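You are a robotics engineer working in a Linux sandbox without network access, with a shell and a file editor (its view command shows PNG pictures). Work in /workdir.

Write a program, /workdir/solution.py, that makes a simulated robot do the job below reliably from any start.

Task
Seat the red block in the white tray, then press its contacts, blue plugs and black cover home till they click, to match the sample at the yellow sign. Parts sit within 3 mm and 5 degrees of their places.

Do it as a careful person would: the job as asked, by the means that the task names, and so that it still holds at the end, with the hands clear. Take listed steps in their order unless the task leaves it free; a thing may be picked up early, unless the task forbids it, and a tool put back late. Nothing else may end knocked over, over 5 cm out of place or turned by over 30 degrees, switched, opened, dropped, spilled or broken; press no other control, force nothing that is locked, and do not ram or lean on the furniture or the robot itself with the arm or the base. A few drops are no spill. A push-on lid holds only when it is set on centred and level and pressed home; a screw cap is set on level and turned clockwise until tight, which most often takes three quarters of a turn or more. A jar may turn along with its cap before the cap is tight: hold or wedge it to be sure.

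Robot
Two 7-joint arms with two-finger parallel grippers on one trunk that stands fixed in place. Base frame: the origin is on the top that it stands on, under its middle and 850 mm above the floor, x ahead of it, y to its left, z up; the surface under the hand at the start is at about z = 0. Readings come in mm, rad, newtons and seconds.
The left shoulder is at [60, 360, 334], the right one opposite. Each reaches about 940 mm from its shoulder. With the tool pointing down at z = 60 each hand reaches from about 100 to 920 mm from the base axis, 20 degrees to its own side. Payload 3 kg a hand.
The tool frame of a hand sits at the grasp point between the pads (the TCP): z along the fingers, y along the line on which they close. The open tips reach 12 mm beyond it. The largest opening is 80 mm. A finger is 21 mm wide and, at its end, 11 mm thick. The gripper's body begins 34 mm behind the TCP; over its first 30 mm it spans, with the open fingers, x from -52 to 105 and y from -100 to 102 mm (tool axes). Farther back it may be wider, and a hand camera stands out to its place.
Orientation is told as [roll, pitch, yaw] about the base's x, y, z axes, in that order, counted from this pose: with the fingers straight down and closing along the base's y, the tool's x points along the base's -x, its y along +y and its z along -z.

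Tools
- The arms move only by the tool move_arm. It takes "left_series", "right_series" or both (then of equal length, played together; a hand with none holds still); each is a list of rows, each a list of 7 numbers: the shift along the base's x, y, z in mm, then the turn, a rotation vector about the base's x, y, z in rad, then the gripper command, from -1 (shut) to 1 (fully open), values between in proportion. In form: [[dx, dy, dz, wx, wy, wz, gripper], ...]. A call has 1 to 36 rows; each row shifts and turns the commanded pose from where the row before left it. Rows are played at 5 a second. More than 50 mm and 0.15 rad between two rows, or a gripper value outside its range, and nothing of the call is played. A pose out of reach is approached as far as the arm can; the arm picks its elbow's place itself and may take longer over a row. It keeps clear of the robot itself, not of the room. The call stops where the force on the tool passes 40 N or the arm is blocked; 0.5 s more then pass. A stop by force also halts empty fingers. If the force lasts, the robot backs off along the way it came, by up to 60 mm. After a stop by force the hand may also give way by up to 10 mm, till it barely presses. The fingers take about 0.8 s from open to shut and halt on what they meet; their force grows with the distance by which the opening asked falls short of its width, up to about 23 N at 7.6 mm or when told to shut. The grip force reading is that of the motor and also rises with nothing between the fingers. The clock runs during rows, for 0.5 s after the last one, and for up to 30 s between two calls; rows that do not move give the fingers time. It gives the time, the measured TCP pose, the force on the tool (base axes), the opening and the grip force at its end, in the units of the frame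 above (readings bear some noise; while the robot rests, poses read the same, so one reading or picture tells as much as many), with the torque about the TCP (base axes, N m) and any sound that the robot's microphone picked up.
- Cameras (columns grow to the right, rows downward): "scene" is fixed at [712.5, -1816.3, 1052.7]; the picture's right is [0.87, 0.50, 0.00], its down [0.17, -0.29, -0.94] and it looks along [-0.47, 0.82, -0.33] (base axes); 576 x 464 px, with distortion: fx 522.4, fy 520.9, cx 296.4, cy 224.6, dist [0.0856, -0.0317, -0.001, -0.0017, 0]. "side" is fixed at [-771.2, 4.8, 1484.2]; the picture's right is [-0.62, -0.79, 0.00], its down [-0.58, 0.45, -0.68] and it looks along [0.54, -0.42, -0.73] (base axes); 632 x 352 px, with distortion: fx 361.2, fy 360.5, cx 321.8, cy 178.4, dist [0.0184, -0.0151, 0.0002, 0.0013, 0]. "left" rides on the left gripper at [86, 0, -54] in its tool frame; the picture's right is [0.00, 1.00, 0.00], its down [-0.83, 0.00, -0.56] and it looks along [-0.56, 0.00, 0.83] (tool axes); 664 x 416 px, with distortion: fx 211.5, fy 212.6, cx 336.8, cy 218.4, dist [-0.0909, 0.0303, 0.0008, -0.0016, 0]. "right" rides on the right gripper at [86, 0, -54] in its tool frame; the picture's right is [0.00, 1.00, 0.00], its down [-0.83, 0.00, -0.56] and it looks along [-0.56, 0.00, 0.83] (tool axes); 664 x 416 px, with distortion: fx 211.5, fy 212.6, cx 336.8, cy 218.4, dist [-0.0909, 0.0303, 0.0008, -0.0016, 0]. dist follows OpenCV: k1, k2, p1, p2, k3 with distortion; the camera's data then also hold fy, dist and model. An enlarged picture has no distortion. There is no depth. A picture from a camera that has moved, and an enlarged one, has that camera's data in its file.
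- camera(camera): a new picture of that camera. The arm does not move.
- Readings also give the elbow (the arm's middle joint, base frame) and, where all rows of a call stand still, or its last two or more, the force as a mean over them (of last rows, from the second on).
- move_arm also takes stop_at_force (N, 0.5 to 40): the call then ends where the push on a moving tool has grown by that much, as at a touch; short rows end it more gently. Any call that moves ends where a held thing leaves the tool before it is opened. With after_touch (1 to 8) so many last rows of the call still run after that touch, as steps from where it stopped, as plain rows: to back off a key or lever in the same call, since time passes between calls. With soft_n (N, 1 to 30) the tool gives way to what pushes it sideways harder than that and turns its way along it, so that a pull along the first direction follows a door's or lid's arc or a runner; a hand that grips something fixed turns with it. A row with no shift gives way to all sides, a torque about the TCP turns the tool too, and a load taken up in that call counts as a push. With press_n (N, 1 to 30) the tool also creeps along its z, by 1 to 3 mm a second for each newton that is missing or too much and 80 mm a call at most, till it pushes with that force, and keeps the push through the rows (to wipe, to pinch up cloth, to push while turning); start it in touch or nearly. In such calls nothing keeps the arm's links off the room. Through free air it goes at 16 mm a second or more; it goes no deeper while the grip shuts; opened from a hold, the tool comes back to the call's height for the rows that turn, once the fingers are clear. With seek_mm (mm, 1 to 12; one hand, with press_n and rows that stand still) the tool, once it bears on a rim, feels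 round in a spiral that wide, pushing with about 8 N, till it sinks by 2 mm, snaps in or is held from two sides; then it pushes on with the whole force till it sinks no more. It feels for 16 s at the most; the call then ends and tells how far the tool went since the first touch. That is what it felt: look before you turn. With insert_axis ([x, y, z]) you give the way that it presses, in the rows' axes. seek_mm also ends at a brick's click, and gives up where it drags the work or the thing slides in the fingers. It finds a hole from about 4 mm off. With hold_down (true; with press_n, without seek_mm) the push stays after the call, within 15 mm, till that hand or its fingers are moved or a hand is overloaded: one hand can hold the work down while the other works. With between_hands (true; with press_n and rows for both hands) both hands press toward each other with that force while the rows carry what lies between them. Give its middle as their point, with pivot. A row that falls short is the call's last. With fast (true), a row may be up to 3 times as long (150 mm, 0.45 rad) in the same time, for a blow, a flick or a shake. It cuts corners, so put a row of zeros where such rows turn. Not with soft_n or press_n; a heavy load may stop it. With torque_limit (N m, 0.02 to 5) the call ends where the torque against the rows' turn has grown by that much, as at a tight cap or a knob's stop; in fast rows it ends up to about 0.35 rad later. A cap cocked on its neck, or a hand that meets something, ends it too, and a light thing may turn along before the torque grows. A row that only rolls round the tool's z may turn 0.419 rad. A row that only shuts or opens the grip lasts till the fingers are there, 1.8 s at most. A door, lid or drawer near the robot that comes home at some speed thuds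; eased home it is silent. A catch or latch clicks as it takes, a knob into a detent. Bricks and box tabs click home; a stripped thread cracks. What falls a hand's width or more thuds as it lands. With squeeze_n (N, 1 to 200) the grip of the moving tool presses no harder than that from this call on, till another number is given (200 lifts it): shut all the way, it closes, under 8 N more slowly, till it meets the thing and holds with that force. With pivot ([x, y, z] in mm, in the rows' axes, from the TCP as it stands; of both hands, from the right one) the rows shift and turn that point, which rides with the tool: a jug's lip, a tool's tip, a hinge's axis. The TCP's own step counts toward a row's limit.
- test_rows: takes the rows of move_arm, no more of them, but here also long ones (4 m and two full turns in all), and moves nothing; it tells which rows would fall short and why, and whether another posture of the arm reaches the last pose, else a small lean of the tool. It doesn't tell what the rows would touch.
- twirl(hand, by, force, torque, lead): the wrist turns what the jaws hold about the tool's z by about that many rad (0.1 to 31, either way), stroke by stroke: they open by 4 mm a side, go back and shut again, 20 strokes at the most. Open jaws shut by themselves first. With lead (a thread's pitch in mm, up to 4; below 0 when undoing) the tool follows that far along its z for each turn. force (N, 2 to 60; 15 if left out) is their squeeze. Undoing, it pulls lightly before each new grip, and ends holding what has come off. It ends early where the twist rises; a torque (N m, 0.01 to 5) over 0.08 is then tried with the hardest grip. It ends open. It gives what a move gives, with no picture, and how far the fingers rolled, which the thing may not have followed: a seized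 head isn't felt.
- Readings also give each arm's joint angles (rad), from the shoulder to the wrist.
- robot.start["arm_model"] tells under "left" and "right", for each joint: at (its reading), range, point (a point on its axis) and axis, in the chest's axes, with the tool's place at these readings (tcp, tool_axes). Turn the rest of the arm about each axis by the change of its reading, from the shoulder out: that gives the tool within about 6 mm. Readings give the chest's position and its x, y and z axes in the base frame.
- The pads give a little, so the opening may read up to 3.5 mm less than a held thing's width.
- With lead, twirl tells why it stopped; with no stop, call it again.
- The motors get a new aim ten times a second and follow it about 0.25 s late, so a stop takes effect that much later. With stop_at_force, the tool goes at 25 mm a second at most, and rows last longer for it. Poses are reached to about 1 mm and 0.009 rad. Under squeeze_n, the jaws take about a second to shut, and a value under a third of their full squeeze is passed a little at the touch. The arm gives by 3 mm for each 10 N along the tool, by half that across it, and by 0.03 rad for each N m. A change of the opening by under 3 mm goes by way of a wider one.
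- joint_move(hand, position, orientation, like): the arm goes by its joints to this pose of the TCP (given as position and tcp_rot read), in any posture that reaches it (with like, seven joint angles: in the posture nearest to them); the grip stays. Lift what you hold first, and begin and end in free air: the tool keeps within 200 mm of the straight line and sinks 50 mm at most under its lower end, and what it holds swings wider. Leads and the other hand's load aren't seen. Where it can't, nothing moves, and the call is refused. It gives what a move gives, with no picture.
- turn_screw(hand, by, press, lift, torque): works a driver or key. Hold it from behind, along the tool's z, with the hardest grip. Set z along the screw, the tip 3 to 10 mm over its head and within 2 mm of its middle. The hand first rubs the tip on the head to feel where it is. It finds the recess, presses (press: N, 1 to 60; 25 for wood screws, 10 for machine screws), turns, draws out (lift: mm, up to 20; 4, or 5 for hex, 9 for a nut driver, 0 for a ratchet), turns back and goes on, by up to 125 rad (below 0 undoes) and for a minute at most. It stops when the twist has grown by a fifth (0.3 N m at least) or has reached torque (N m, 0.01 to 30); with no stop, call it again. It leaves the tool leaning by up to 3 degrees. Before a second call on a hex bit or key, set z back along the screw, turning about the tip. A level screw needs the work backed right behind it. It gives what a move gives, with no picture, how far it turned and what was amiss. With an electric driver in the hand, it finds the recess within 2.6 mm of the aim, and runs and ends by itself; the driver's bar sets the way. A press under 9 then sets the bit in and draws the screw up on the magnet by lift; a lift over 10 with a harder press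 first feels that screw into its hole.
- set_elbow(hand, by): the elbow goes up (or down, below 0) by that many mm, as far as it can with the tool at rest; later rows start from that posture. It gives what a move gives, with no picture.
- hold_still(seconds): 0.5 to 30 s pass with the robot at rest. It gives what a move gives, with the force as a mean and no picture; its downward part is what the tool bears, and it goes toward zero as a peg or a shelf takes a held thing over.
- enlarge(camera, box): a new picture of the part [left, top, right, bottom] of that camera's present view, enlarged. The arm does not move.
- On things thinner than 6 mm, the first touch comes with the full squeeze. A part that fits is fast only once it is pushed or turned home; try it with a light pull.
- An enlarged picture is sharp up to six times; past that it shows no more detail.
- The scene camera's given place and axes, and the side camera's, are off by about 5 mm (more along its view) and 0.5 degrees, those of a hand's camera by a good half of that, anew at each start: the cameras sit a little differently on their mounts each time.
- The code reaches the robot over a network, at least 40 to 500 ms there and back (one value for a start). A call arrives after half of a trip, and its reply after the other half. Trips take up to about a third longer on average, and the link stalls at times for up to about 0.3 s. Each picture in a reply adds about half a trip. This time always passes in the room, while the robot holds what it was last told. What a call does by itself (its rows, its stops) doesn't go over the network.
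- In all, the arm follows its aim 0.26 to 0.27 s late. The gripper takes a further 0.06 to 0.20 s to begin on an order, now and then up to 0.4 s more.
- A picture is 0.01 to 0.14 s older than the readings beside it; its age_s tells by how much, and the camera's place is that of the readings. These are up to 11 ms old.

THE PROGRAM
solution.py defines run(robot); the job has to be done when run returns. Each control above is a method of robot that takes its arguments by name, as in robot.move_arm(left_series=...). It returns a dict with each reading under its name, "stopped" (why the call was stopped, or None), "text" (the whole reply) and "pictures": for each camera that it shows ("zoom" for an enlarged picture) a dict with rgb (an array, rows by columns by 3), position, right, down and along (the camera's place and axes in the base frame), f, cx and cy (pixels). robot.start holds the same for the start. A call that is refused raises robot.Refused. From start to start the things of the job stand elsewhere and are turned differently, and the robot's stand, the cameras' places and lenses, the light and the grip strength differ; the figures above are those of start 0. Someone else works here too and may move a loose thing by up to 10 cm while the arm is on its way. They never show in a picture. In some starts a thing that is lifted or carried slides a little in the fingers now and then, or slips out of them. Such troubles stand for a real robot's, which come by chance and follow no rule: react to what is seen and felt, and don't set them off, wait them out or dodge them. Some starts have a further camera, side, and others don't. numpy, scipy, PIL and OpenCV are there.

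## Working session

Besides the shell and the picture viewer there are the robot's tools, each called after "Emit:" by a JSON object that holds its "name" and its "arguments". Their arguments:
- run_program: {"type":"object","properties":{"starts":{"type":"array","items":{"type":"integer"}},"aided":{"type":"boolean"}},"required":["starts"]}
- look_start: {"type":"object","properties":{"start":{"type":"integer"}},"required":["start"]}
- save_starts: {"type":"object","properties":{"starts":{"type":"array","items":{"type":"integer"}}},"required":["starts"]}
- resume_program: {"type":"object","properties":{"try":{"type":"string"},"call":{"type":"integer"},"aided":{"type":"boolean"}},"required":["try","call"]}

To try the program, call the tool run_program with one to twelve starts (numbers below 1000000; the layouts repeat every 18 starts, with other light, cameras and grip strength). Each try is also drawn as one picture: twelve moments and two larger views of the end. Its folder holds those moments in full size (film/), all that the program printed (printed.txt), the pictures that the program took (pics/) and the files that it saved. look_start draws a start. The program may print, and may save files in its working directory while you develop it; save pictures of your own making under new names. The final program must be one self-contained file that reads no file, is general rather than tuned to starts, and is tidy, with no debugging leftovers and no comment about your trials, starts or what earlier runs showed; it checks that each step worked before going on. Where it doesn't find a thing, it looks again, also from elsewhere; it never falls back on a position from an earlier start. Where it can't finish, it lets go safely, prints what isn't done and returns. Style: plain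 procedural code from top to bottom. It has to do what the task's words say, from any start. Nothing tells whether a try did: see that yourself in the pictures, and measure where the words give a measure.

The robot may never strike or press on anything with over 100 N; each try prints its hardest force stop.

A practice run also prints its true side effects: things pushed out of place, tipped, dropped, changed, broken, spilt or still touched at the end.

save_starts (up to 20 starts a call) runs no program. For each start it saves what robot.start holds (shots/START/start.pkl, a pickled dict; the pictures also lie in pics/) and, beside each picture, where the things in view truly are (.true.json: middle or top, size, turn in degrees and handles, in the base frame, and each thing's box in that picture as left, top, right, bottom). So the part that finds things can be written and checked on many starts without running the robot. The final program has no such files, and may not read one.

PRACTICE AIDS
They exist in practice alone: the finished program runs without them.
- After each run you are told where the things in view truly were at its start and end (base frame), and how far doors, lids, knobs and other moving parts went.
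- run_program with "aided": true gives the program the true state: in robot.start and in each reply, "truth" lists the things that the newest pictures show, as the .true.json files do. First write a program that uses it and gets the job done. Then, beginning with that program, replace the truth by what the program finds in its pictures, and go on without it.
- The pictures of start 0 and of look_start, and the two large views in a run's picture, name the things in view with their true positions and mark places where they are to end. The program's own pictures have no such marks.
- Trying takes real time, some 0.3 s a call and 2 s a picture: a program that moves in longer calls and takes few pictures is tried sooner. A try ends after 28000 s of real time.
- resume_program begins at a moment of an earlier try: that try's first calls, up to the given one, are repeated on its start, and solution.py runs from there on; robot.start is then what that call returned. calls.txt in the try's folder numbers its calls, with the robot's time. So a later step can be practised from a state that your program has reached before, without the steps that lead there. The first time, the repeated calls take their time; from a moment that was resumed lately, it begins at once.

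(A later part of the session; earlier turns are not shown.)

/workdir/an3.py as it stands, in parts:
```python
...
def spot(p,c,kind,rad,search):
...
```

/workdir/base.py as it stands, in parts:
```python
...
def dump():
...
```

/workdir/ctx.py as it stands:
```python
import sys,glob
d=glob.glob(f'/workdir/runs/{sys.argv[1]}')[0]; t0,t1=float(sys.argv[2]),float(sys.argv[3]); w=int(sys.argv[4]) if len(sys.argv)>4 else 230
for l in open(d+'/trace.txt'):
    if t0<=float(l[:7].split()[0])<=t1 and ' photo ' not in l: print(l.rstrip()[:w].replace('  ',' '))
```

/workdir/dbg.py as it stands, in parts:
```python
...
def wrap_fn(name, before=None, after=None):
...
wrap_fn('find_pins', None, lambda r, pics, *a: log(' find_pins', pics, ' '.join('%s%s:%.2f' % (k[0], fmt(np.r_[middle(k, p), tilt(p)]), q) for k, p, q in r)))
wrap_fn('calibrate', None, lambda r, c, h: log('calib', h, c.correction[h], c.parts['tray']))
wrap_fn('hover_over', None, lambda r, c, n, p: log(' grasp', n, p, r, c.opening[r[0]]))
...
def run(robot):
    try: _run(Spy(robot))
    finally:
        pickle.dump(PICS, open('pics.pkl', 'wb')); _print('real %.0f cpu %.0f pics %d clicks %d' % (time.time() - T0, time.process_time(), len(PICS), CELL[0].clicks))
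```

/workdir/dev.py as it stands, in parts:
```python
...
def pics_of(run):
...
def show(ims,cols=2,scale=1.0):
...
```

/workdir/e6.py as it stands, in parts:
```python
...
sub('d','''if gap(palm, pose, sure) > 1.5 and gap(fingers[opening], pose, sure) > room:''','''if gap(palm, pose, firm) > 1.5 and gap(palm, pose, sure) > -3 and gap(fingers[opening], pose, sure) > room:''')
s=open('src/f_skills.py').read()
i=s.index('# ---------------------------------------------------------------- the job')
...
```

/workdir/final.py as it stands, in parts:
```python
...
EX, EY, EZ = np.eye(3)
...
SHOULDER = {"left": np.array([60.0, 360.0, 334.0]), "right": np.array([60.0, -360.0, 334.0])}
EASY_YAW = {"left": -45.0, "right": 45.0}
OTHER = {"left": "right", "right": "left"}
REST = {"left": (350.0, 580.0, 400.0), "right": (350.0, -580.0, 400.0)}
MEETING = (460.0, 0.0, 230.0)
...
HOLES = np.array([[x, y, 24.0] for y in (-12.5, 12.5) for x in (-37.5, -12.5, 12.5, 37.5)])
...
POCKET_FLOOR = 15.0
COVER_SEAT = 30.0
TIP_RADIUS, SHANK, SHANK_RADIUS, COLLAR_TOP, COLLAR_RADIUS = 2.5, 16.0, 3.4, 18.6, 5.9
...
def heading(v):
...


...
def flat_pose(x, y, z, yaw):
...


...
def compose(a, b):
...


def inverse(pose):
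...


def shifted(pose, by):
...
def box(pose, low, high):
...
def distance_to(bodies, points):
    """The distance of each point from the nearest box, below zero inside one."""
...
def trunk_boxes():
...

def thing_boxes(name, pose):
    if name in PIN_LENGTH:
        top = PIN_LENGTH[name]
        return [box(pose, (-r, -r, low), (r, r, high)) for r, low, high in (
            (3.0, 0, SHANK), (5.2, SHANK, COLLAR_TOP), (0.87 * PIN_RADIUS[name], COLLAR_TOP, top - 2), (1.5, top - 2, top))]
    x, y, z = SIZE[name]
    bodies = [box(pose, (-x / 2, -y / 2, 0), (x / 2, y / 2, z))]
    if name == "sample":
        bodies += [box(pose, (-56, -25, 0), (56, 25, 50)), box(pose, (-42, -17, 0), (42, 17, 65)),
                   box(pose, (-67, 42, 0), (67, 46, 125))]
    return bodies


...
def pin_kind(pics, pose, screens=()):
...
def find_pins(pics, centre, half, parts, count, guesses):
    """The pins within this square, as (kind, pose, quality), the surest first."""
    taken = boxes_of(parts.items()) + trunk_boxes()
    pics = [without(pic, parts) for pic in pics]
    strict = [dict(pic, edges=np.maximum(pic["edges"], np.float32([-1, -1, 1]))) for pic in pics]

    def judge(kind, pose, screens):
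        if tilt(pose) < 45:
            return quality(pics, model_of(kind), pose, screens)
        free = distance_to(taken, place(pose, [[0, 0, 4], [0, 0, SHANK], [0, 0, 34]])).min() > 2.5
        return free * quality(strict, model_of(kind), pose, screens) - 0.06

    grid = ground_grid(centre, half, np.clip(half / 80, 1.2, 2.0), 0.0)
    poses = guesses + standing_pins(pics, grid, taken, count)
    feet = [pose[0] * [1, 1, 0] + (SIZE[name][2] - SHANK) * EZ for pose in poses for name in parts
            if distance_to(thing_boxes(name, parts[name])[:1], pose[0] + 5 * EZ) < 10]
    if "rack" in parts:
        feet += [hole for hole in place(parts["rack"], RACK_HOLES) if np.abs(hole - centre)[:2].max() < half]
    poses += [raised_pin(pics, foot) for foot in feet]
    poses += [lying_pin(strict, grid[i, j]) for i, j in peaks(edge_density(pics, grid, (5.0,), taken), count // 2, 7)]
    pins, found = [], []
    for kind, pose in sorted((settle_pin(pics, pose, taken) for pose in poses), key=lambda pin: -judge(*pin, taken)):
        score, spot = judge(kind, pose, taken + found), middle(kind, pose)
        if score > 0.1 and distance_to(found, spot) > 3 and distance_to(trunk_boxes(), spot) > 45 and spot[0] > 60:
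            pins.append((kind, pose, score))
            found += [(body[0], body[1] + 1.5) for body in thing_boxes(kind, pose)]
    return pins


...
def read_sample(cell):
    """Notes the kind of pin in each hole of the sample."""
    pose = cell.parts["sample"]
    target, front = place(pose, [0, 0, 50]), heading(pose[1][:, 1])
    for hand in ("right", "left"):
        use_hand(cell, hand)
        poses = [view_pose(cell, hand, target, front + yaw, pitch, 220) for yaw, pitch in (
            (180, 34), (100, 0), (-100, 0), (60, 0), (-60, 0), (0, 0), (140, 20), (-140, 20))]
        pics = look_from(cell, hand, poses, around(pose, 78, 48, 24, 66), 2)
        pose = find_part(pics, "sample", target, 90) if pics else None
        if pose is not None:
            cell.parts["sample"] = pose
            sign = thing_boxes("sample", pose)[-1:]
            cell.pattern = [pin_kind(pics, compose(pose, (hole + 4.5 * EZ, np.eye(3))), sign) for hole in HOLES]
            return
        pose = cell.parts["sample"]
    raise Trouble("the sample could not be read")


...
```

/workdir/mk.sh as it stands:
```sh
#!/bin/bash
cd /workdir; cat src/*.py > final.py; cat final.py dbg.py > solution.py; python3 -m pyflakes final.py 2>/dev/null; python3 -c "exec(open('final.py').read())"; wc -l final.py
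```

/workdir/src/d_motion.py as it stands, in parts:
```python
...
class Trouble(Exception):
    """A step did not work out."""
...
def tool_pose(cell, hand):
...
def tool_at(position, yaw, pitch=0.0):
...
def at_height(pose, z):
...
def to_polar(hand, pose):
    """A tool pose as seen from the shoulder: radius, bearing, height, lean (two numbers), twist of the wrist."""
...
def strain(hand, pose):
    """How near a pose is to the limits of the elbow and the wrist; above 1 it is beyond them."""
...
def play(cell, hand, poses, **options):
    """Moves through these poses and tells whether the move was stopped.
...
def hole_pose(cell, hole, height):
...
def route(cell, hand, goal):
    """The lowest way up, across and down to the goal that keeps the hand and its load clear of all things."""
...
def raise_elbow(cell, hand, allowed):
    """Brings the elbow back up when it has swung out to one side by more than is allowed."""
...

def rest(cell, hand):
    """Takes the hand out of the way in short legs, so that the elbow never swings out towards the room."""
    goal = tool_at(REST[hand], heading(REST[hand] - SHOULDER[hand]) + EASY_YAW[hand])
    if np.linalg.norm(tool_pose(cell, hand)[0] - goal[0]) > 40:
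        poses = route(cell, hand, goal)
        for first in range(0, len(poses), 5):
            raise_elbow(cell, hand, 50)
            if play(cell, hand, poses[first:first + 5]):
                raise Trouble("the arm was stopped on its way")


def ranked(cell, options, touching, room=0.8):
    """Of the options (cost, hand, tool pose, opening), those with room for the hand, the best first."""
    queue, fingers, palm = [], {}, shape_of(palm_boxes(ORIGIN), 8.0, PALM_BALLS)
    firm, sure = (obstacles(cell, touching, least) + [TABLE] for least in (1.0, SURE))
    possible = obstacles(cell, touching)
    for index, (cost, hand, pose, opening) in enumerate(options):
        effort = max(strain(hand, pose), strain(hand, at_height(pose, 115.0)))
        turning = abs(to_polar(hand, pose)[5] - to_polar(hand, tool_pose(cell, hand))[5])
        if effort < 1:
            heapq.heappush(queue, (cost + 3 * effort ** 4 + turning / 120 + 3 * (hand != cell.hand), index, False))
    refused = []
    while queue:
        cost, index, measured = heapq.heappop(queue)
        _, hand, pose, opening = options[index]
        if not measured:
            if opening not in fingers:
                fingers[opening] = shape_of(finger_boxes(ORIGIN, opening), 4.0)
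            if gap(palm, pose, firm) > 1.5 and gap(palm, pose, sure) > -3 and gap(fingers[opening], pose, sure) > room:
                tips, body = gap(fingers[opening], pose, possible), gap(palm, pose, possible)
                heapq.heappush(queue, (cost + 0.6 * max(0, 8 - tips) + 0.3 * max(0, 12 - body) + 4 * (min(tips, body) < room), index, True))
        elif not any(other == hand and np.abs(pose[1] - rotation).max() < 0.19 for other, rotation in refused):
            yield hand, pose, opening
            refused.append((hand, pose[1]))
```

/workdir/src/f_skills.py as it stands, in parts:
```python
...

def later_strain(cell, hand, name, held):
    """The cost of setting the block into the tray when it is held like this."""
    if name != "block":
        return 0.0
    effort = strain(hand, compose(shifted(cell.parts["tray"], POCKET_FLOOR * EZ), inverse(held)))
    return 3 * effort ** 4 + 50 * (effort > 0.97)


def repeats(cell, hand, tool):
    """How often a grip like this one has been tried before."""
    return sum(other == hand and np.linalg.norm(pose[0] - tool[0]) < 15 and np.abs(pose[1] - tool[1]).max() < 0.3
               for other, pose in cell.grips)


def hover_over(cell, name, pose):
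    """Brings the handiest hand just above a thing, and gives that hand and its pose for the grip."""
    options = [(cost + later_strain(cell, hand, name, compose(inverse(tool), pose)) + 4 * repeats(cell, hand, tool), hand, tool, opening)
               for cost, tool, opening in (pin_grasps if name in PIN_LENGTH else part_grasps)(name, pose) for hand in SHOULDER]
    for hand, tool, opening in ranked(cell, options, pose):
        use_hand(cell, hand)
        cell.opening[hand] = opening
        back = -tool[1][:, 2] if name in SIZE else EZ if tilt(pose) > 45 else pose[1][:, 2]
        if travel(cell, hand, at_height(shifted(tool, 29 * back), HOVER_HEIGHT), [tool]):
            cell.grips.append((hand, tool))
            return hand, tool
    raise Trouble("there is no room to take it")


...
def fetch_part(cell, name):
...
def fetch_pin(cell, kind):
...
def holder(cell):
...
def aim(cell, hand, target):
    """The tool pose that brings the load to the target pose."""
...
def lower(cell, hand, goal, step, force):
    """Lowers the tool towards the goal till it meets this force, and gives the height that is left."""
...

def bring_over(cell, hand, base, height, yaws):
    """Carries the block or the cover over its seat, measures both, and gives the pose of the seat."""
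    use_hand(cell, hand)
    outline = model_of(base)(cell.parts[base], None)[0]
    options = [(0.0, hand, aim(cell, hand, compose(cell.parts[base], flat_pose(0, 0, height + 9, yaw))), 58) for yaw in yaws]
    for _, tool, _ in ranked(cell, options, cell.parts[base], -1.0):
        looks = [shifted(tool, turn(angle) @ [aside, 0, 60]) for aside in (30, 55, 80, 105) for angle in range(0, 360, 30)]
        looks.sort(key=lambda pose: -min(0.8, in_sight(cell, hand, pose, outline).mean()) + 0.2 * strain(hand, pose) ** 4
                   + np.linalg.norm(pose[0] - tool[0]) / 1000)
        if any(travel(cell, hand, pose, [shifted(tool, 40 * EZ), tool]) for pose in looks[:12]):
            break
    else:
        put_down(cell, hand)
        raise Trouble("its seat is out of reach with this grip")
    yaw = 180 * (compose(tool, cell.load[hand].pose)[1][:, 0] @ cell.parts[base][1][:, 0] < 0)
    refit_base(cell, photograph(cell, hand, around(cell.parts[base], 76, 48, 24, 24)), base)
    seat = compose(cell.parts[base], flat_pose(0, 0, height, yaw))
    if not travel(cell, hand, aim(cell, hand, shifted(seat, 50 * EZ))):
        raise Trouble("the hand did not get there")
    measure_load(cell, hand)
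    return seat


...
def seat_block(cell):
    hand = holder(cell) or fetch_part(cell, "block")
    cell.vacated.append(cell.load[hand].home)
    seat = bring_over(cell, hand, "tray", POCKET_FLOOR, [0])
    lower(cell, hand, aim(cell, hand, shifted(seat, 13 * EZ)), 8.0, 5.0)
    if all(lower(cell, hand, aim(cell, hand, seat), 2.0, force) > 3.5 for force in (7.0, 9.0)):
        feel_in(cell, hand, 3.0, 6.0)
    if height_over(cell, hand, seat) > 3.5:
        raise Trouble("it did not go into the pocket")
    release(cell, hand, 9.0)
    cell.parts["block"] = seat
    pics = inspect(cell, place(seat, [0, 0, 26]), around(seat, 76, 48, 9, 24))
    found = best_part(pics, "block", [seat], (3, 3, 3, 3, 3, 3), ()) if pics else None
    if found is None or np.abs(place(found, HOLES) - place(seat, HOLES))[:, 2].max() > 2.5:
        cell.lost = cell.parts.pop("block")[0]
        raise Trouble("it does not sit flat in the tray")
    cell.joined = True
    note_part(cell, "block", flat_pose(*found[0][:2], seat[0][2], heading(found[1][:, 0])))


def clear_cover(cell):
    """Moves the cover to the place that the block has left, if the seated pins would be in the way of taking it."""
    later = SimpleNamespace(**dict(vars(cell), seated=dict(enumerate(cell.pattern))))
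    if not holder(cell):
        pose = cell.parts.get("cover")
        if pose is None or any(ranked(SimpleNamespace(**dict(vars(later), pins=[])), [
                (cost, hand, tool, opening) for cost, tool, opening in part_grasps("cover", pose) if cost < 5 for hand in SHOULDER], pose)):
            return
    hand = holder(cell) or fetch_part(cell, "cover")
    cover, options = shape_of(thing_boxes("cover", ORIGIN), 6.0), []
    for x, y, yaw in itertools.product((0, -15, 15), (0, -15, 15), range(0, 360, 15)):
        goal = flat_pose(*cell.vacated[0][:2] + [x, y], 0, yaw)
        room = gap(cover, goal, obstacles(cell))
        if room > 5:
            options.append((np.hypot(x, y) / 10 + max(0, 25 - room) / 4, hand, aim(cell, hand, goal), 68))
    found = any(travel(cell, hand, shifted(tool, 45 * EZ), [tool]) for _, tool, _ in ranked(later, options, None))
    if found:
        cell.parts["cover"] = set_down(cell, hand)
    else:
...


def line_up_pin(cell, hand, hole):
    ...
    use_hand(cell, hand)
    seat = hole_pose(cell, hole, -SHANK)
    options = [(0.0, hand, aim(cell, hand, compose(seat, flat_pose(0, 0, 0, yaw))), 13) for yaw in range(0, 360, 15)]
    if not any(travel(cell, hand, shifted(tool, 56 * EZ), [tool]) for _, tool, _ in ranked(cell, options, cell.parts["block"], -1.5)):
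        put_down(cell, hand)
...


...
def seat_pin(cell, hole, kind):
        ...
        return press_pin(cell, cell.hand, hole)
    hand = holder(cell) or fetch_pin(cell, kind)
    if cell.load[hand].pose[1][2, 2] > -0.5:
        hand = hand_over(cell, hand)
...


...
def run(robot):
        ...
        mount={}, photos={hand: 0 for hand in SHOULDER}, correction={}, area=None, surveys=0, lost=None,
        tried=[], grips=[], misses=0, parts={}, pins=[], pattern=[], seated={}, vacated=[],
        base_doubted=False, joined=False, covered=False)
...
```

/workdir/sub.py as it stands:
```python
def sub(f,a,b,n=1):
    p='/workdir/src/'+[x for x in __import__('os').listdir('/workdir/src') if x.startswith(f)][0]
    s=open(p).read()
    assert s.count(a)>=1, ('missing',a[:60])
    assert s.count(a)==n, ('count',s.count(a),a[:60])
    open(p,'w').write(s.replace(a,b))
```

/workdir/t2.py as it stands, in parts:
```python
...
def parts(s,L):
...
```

```bash
cd /workdir && cat > e7.py <<'EOF'
from sub import sub
sub('a','REST = {"left": (350.0, 580.0, 400.0), "right": (350.0, -580.0, 400.0)}','REST = {"left": (565.0, 565.0, 420.0), "right": (565.0, -565.0, 420.0)}')
s=open('src/d_motion.py').read()
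i,j=s.index('def rest('),s.index('def ranked(')
s=s[:i]+'''def rest(cell, hand):
    """Takes the hand out of the way, to where the upper arm stands upright and the elbow stays clear of the room."""
    goal = tool_at(REST[hand], heading(REST[hand] - SHOULDER[hand]) + EASY_YAW[hand])
    if np.linalg.norm(tool_pose(cell, hand)[0] - goal[0]) > 40:
        raise_elbow(cell, hand, 50)
        if play(cell, hand, route(cell, hand, goal)):
            raise Trouble("the arm was stopped on its way")


def effort(hand, pose):
    """The strain at a pose and on the way down to it."""
    return max(strain(hand, pose), strain(hand, at_height(pose, 115.0)))


'''+s[j:]
open('src/d_motion.py','w').write(s)
sub('d','def ranked(cell, options, touching, room=0.8):','def ranked(cell, options, touching, room=0.8, later_cost=lambda hand, pose: 0.0):')
sub('d','''        effort = max(strain(hand, pose), strain(hand, at_height(pose, 115.0)))
        turning = abs(to_polar(hand, pose)[5] - to_polar(hand, tool_pose(cell, hand))[5])
        if effort < 1:
            heapq.heappush(queue, (cost + 3 * effort ** 4 + turning / 120 + 3 * (hand != cell.hand), index, False))
''','''        turning = abs(to_polar(hand, pose)[5] - to_polar(hand, tool_pose(cell, hand))[5])
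        load = effort(hand, pose)
        if load < 1:
            heapq.heappush(queue, (cost + 3 * load ** 4 + turning / 120 + 3 * (hand != cell.hand), index, False))
''')
sub('d','''                heapq.heappush(queue, (cost + 0.6 * max(0, 8 - tips) + 0.3 * max(0, 12 - body) + 4 * (min(tips, body) < room), index, True))
''','''                cost += 0.6 * max(0, 8 - tips) + 0.3 * max(0, 12 - body) + 4 * (min(tips, body) < room)
                heapq.heappush(queue, (cost + later_cost(hand, pose), index, True))
''')
s=open('src/f_skills.py').read()
i,j=s.index('def later_strain('),s.index('def repeats(')
s=s[:i]+'''def seating_cost(cell, hand, held):
    """The cost of bringing a thing that is held like this to the handiest of the seats that it is meant for."""
    if held[1][2, 2] > -0.5:
        hand, held = OTHER[hand], inverse(tool_at(34 * EZ, 0))
    least = min(effort(hand, compose(seat, inverse(held))) for seat in cell.seats)
    return 3 * least ** 4 + 50 * (least > 0.97)


'''+s[j:]
open('src/f_skills.py','w').write(s)
sub('f','''    options = [(cost + later_strain(cell, hand, name, compose(inverse(tool), pose)) + 4 * repeats(cell, hand, tool), hand, tool, opening)
               for cost, tool, opening in (pin_grasps if name in PIN_LENGTH else part_grasps)(name, pose) for hand in SHOULDER]
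    for hand, tool, opening in ranked(cell, options, pose):
''','''    options = [(cost + 4 * repeats(cell, hand, tool), hand, tool, opening)
               for cost, tool, opening in (pin_grasps if name in PIN_LENGTH else part_grasps)(name, pose) for hand in SHOULDER]
    for hand, tool, opening in ranked(cell, options, pose, 0.8, lambda hand, tool: seating_cost(cell, hand, compose(inverse(tool), pose))):
''')
sub('f','''def bring_over(cell, hand, base, height, yaws):''','''def aim_for(cell, pose, yaws):
    """Notes the seats that the next load is meant for: this pose, turned by any of these angles."""
    cell.seats = [compose(pose, flat_pose(0, 0, 0, yaw)) for yaw in yaws]


def bring_over(cell, hand, base, height):''')
sub('f','''    options = [(0.0, hand, aim(cell, hand, compose(cell.parts[base], flat_pose(0, 0, height + 9, yaw))), 58) for yaw in yaws]
''','''    options = [(0.0, hand, aim(cell, hand, shifted(seat, 9 * EZ)), 58) for seat in cell.seats]
''')
sub('f','''    hand = holder(cell) or fetch_part(cell, "block")
    cell.vacated.append(cell.load[hand].home)
    seat = bring_over(cell, hand, "tray", POCKET_FLOOR, [0])
''','''    aim_for(cell, shifted(cell.parts["tray"], POCKET_FLOOR * EZ), [0])
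    hand = holder(cell) or fetch_part(cell, "block")
    cell.vacated.append(cell.load[hand].home)
    seat = bring_over(cell, hand, "tray", POCKET_FLOOR)
''')
sub('f','''    hand = holder(cell) or fetch_part(cell, "cover")
    cover, options''','''    aim_for(cell, flat_pose(*cell.vacated[0][:2], 0, 0), range(0, 360, 45))
    hand = holder(cell) or fetch_part(cell, "cover")
    cover, options''')
sub('f','''    seat = hole_pose(cell, hole, -SHANK)
    options = [(0.0, hand, aim(cell, hand, compose(seat, flat_pose(0, 0, 0, yaw))), 13) for yaw in range(0, 360, 15)]
''','''    aim_for(cell, hole_pose(cell, hole, -SHANK), range(0, 360, 15))
    options = [(0.0, hand, aim(cell, hand, seat), 13) for seat in cell.seats]
''')
sub('f','''    hand = holder(cell) or fetch_pin(cell, kind)
''','''    aim_for(cell, hole_pose(cell, hole, -SHANK), range(0, 360, 45))
    hand = holder(cell) or fetch_pin(cell, kind)
''')
sub('f','''        hand = holder(cell) or fetch_part(cell, "cover")
        seat = bring_over(cell, hand, "block", COVER_SEAT - POCKET_FLOOR, [0, 180])
        lower(cell, hand, aim(cell, hand, shifted(seat, 40 * EZ)), 8.0, 5.0)
        if lower(cell, hand, aim(cell, hand, shifted(seat, 10 * EZ)), 2.5, 4.0) > 8:
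''','''        aim_for(cell, shifted(cell.parts["tray"], COVER_SEAT * EZ), [0, 180])
        hand = holder(cell) or fetch_part(cell, "cover")
        seat = bring_over(cell, hand, "block", COVER_SEAT - POCKET_FLOOR)
        lower(cell, hand, aim(cell, hand, shifted(seat, 40 * EZ)), 8.0, 5.0)
        if all(lower(cell, hand, aim(cell, hand, shifted(seat, 10 * EZ)), 2.5, force) > 7 for force in (4.0, 9.0)):
''')
sub('f','seated={}, vacated=[],','seated={}, seats=[], vacated=[],')
EOF
python3 e7.py && ./mk.sh && python3 ctx.py 021_start11 322 420 200 | grep -v " play " | cut -c1-330
```

```text
1521 final.py
 324.4 grasp silver <506.2 -74.3 -0.0|-0.0 0.8 -0.4> [right,<506.6 -74.1 34.0|90.0 0.0 0.0>] 22
 328.5 closed <-1.4 -0.0 33.7|0.0 -0.1 -0.0> 6.70
 331.5 base pic41 <431.5 64.2 14.5|-63.5 0.0 0.0> 0.77
 334.4 lower -0.41
 336.9 lower -1.91
 339.1 lower 1.39
 341.5 == seat_pin 5 silver real 653 cpu 94
 346.8 find_pins [pic42,pic43] s[443.3 -14.8 30.8  1.6]:0.34 s[468.7 -1.2 30.3  3.2]:0.34 s[432.9 -18.7 29.9  1.9]:0.31 s[451.2 -5.3 22.1  1.7]:0.20
 354.4 grasp silver <442.8 -14.4 9.8|0.0 1.3 1.0> [right,<443.4 -14.8 43.8|75.0 0.0 -0.0>] 22
 354.4 PRINT silver pin 6: it is no longer where it was
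 354.4 == seat_pin 5 silver real 682 cpu 100
 354.4 == search_patch [442.8 -14.4  9.8] real 682 cpu 100
 363.2 find_pins [pic45,pic46,pic47] b[338.5 39.9 19.5  0.8]:0.76 s[309.7 -60.4 20.4  0.2]:0.63 s[531.9 -4.2 20.1  0.6]:0.46 s[356.6 20.2 20.6  2.2]:0.23 s[349.7 37.2 21.7  0.9]:0.22 s[
 379.1 find_pins [pic48,pic49] s[309.3 -59.2 20.  1.1]:0.53 s[290.2 -71.4 21.4  2.6]:0.25 s[310.5 -67.5 23.4  0.8]:0.22 s[331.7 -39.2  4.5 91.2]:0.24 s[270.1 -18.9 20.4  2.4]:0.13 s[300.3 
 385.7 grasp silver <309.6 -59.0 -1.0|-0.0 -0.9 0.6> [right,<309.2 -59.2 33.0|60.0 -0.0 -0.0>] 22
 390.1 closed <-0.0 -0.0 33.2|0.0 0.1 -0.0> 6.90
 393.8 base pic51 <432.7 63.7 14.6|-63.6 0.0 0.0> 0.78
 396.7 lower -0.54
 399.1 lower -0.44
 401.5 lower 1.76
 404.8 == seat_pin 6 silver real 784 cpu 115
 410.2 find_pins [pic52,pic53] s[532.1 -4.4 21.1  0.7]:0.45 s[542.  5.1  5.4 96.8]:0.10 s[517.4 -16.5 20.2  2.5]:0.17 s[522.2 -5.2 19.9  6.5]:0.12
 416.8 grasp silver <531.9 -4.6 0.1|-0.0 0.5 -0.5> [right,<532.2 -4.4 34.0|30.0 0.0 -0.0>] 22
```

```bash
cd /workdir && grep find_pins runs/021_start11/trace.txt | head -2 | cut -c1-700; python3 - <<'EOF'
from dev import *
P=pics_of('021_start11')
show([P[42],P[43]],2)
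EOF
```

```text
  43.4  find_pins [pic5,pic6,pic7,pic8] g[ 243.5 -103.1   20.8    1.3]:0.70 b[337.9  40.1  18.8   0.6]:0.69 g[261.9  11.1  21.    1.5]:0.69 s[124.2 203.7  20.9   0.8]:0.65 b[298.2 198.   19.4   0.6]:0.65 s[149.4 174.7  28.9   2.8]:0.61 s[180.  144.7  29.    1.3]:0.58 s[167.5 157.8  29.    0.7]:0.40 s[391.4 -58.5  23.9   0.6]:0.51 s[506.1 -73.1  20.6   1.2]:0.39 s[310.1 -60.1  20.6   0.7]:0.37 s[ 99.1 231.6  21.    1.2]:0.32 s[531.6  -3.6  20.4   1.1]:0.32 s[180.1 132.5  21.1   1.7]:0.27 s[108.2 221.4  20.9   1. ]:0.21 b[294.  206.6   6.6  93.5]:0.12 s[309.4 186.4  21.2   2.1]:0.23 s[188.3 119.7  21.    1.4]:0.21 s[275.7  52.3  24.2   2.1]:0.15 s[344.2  31.9   4.1  93.6]:0.11
  88.2  find_pins [pic11,pic12] s[ 551.3 -111.2   29.4    5.2]:0.35 s[ 542.3 -152.4   29.4    4.2]:0.35 s[ 546.8 -130.6   30.2    2.3]:0.34 s[ 539.2 -166.5   28.9    1.6]:0.24 s[ 540.1 -184.7   20.4    2.7]:0.13 s[ 543.2 -146.4    4.9   92.9]:0.26 s[ 553.2 -188.3   20.5    0.4]:0.21 s[ 547.8 -113.3    2.    96. ]:0.14
```

View /tmp/m.png

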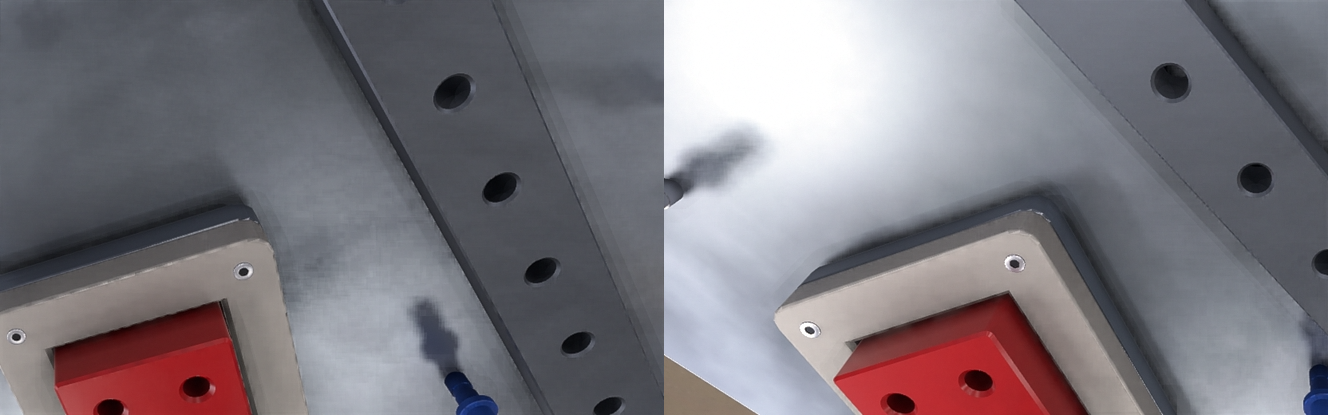

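```bash
cd /workdir && cat > e8.py <<'EOF'
from sub import sub
sub('c','''        if score > 0.1 and distance_to(found, spot) > 3 and distance_to(trunk_boxes(), spot) > 45 and spot[0] > 60:
''','''        in_reach = spot[0] > 60 and distance_to(trunk_boxes(), spot) > 45 and distance_to(sign_boxes(parts["sample"]), spot) > 15
        if score > 0.1 and in_reach and distance_to(found, spot) > 3:
''')
sub('a','''        bodies += [box(pose, (-56, -25, 0), (56, 25, 50)), box(pose, (-42, -17, 0), (42, 17, 65)),
                   box(pose, (-67, 42, 0), (67, 46, 125))]
''','''        bodies += [box(pose, (-56, -25, 0), (56, 25, 50)), box(pose, (-42, -17, 0), (42, 17, 65))] + sign_boxes(pose)
''')
sub('a','''def thing_boxes(name, pose):''','''def sign_boxes(sample_pose):
    return [box(sample_pose, (-67, 42, 0), (67, 46, 125))]


def thing_boxes(name, pose):''')
sub('e','''            sign = thing_boxes("sample", pose)[-1:]
            cell.pattern = [pin_kind(pics, compose(pose, (hole + 4.5 * EZ, np.eye(3))), sign) for hole in HOLES]
''','''            cell.pattern = [pin_kind(pics, compose(pose, (hole + 4.5 * EZ, np.eye(3))), sign_boxes(pose)) for hole in HOLES]
''')
s=open('dbg.py').read()
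s=s.replace("wrap_fn('calibrate',","FP = []\nwrap_fn('find_pins', lambda pics, c, h, parts, n, g: FP.append((CELL[0].now['clock'], [p['id'] for p in pics], c, h, dict(parts), n, list(g))))\nwrap_fn('calibrate',",1)
s=s.replace("pickle.dump(PICS, open('pics.pkl', 'wb'));","pickle.dump(PICS, open('pics.pkl', 'wb')); pickle.dump(FP, open('fp.pkl', 'wb'));")
open('dbg.py','w').write(s)
EOF
python3 e8.py && ./mk.sh && df -h /workdir | tail -1 && du -sh runs
```

```text
1524 final.py
/dev/vda        252G  5.4G   76G   7% /
4.0G	runs
```

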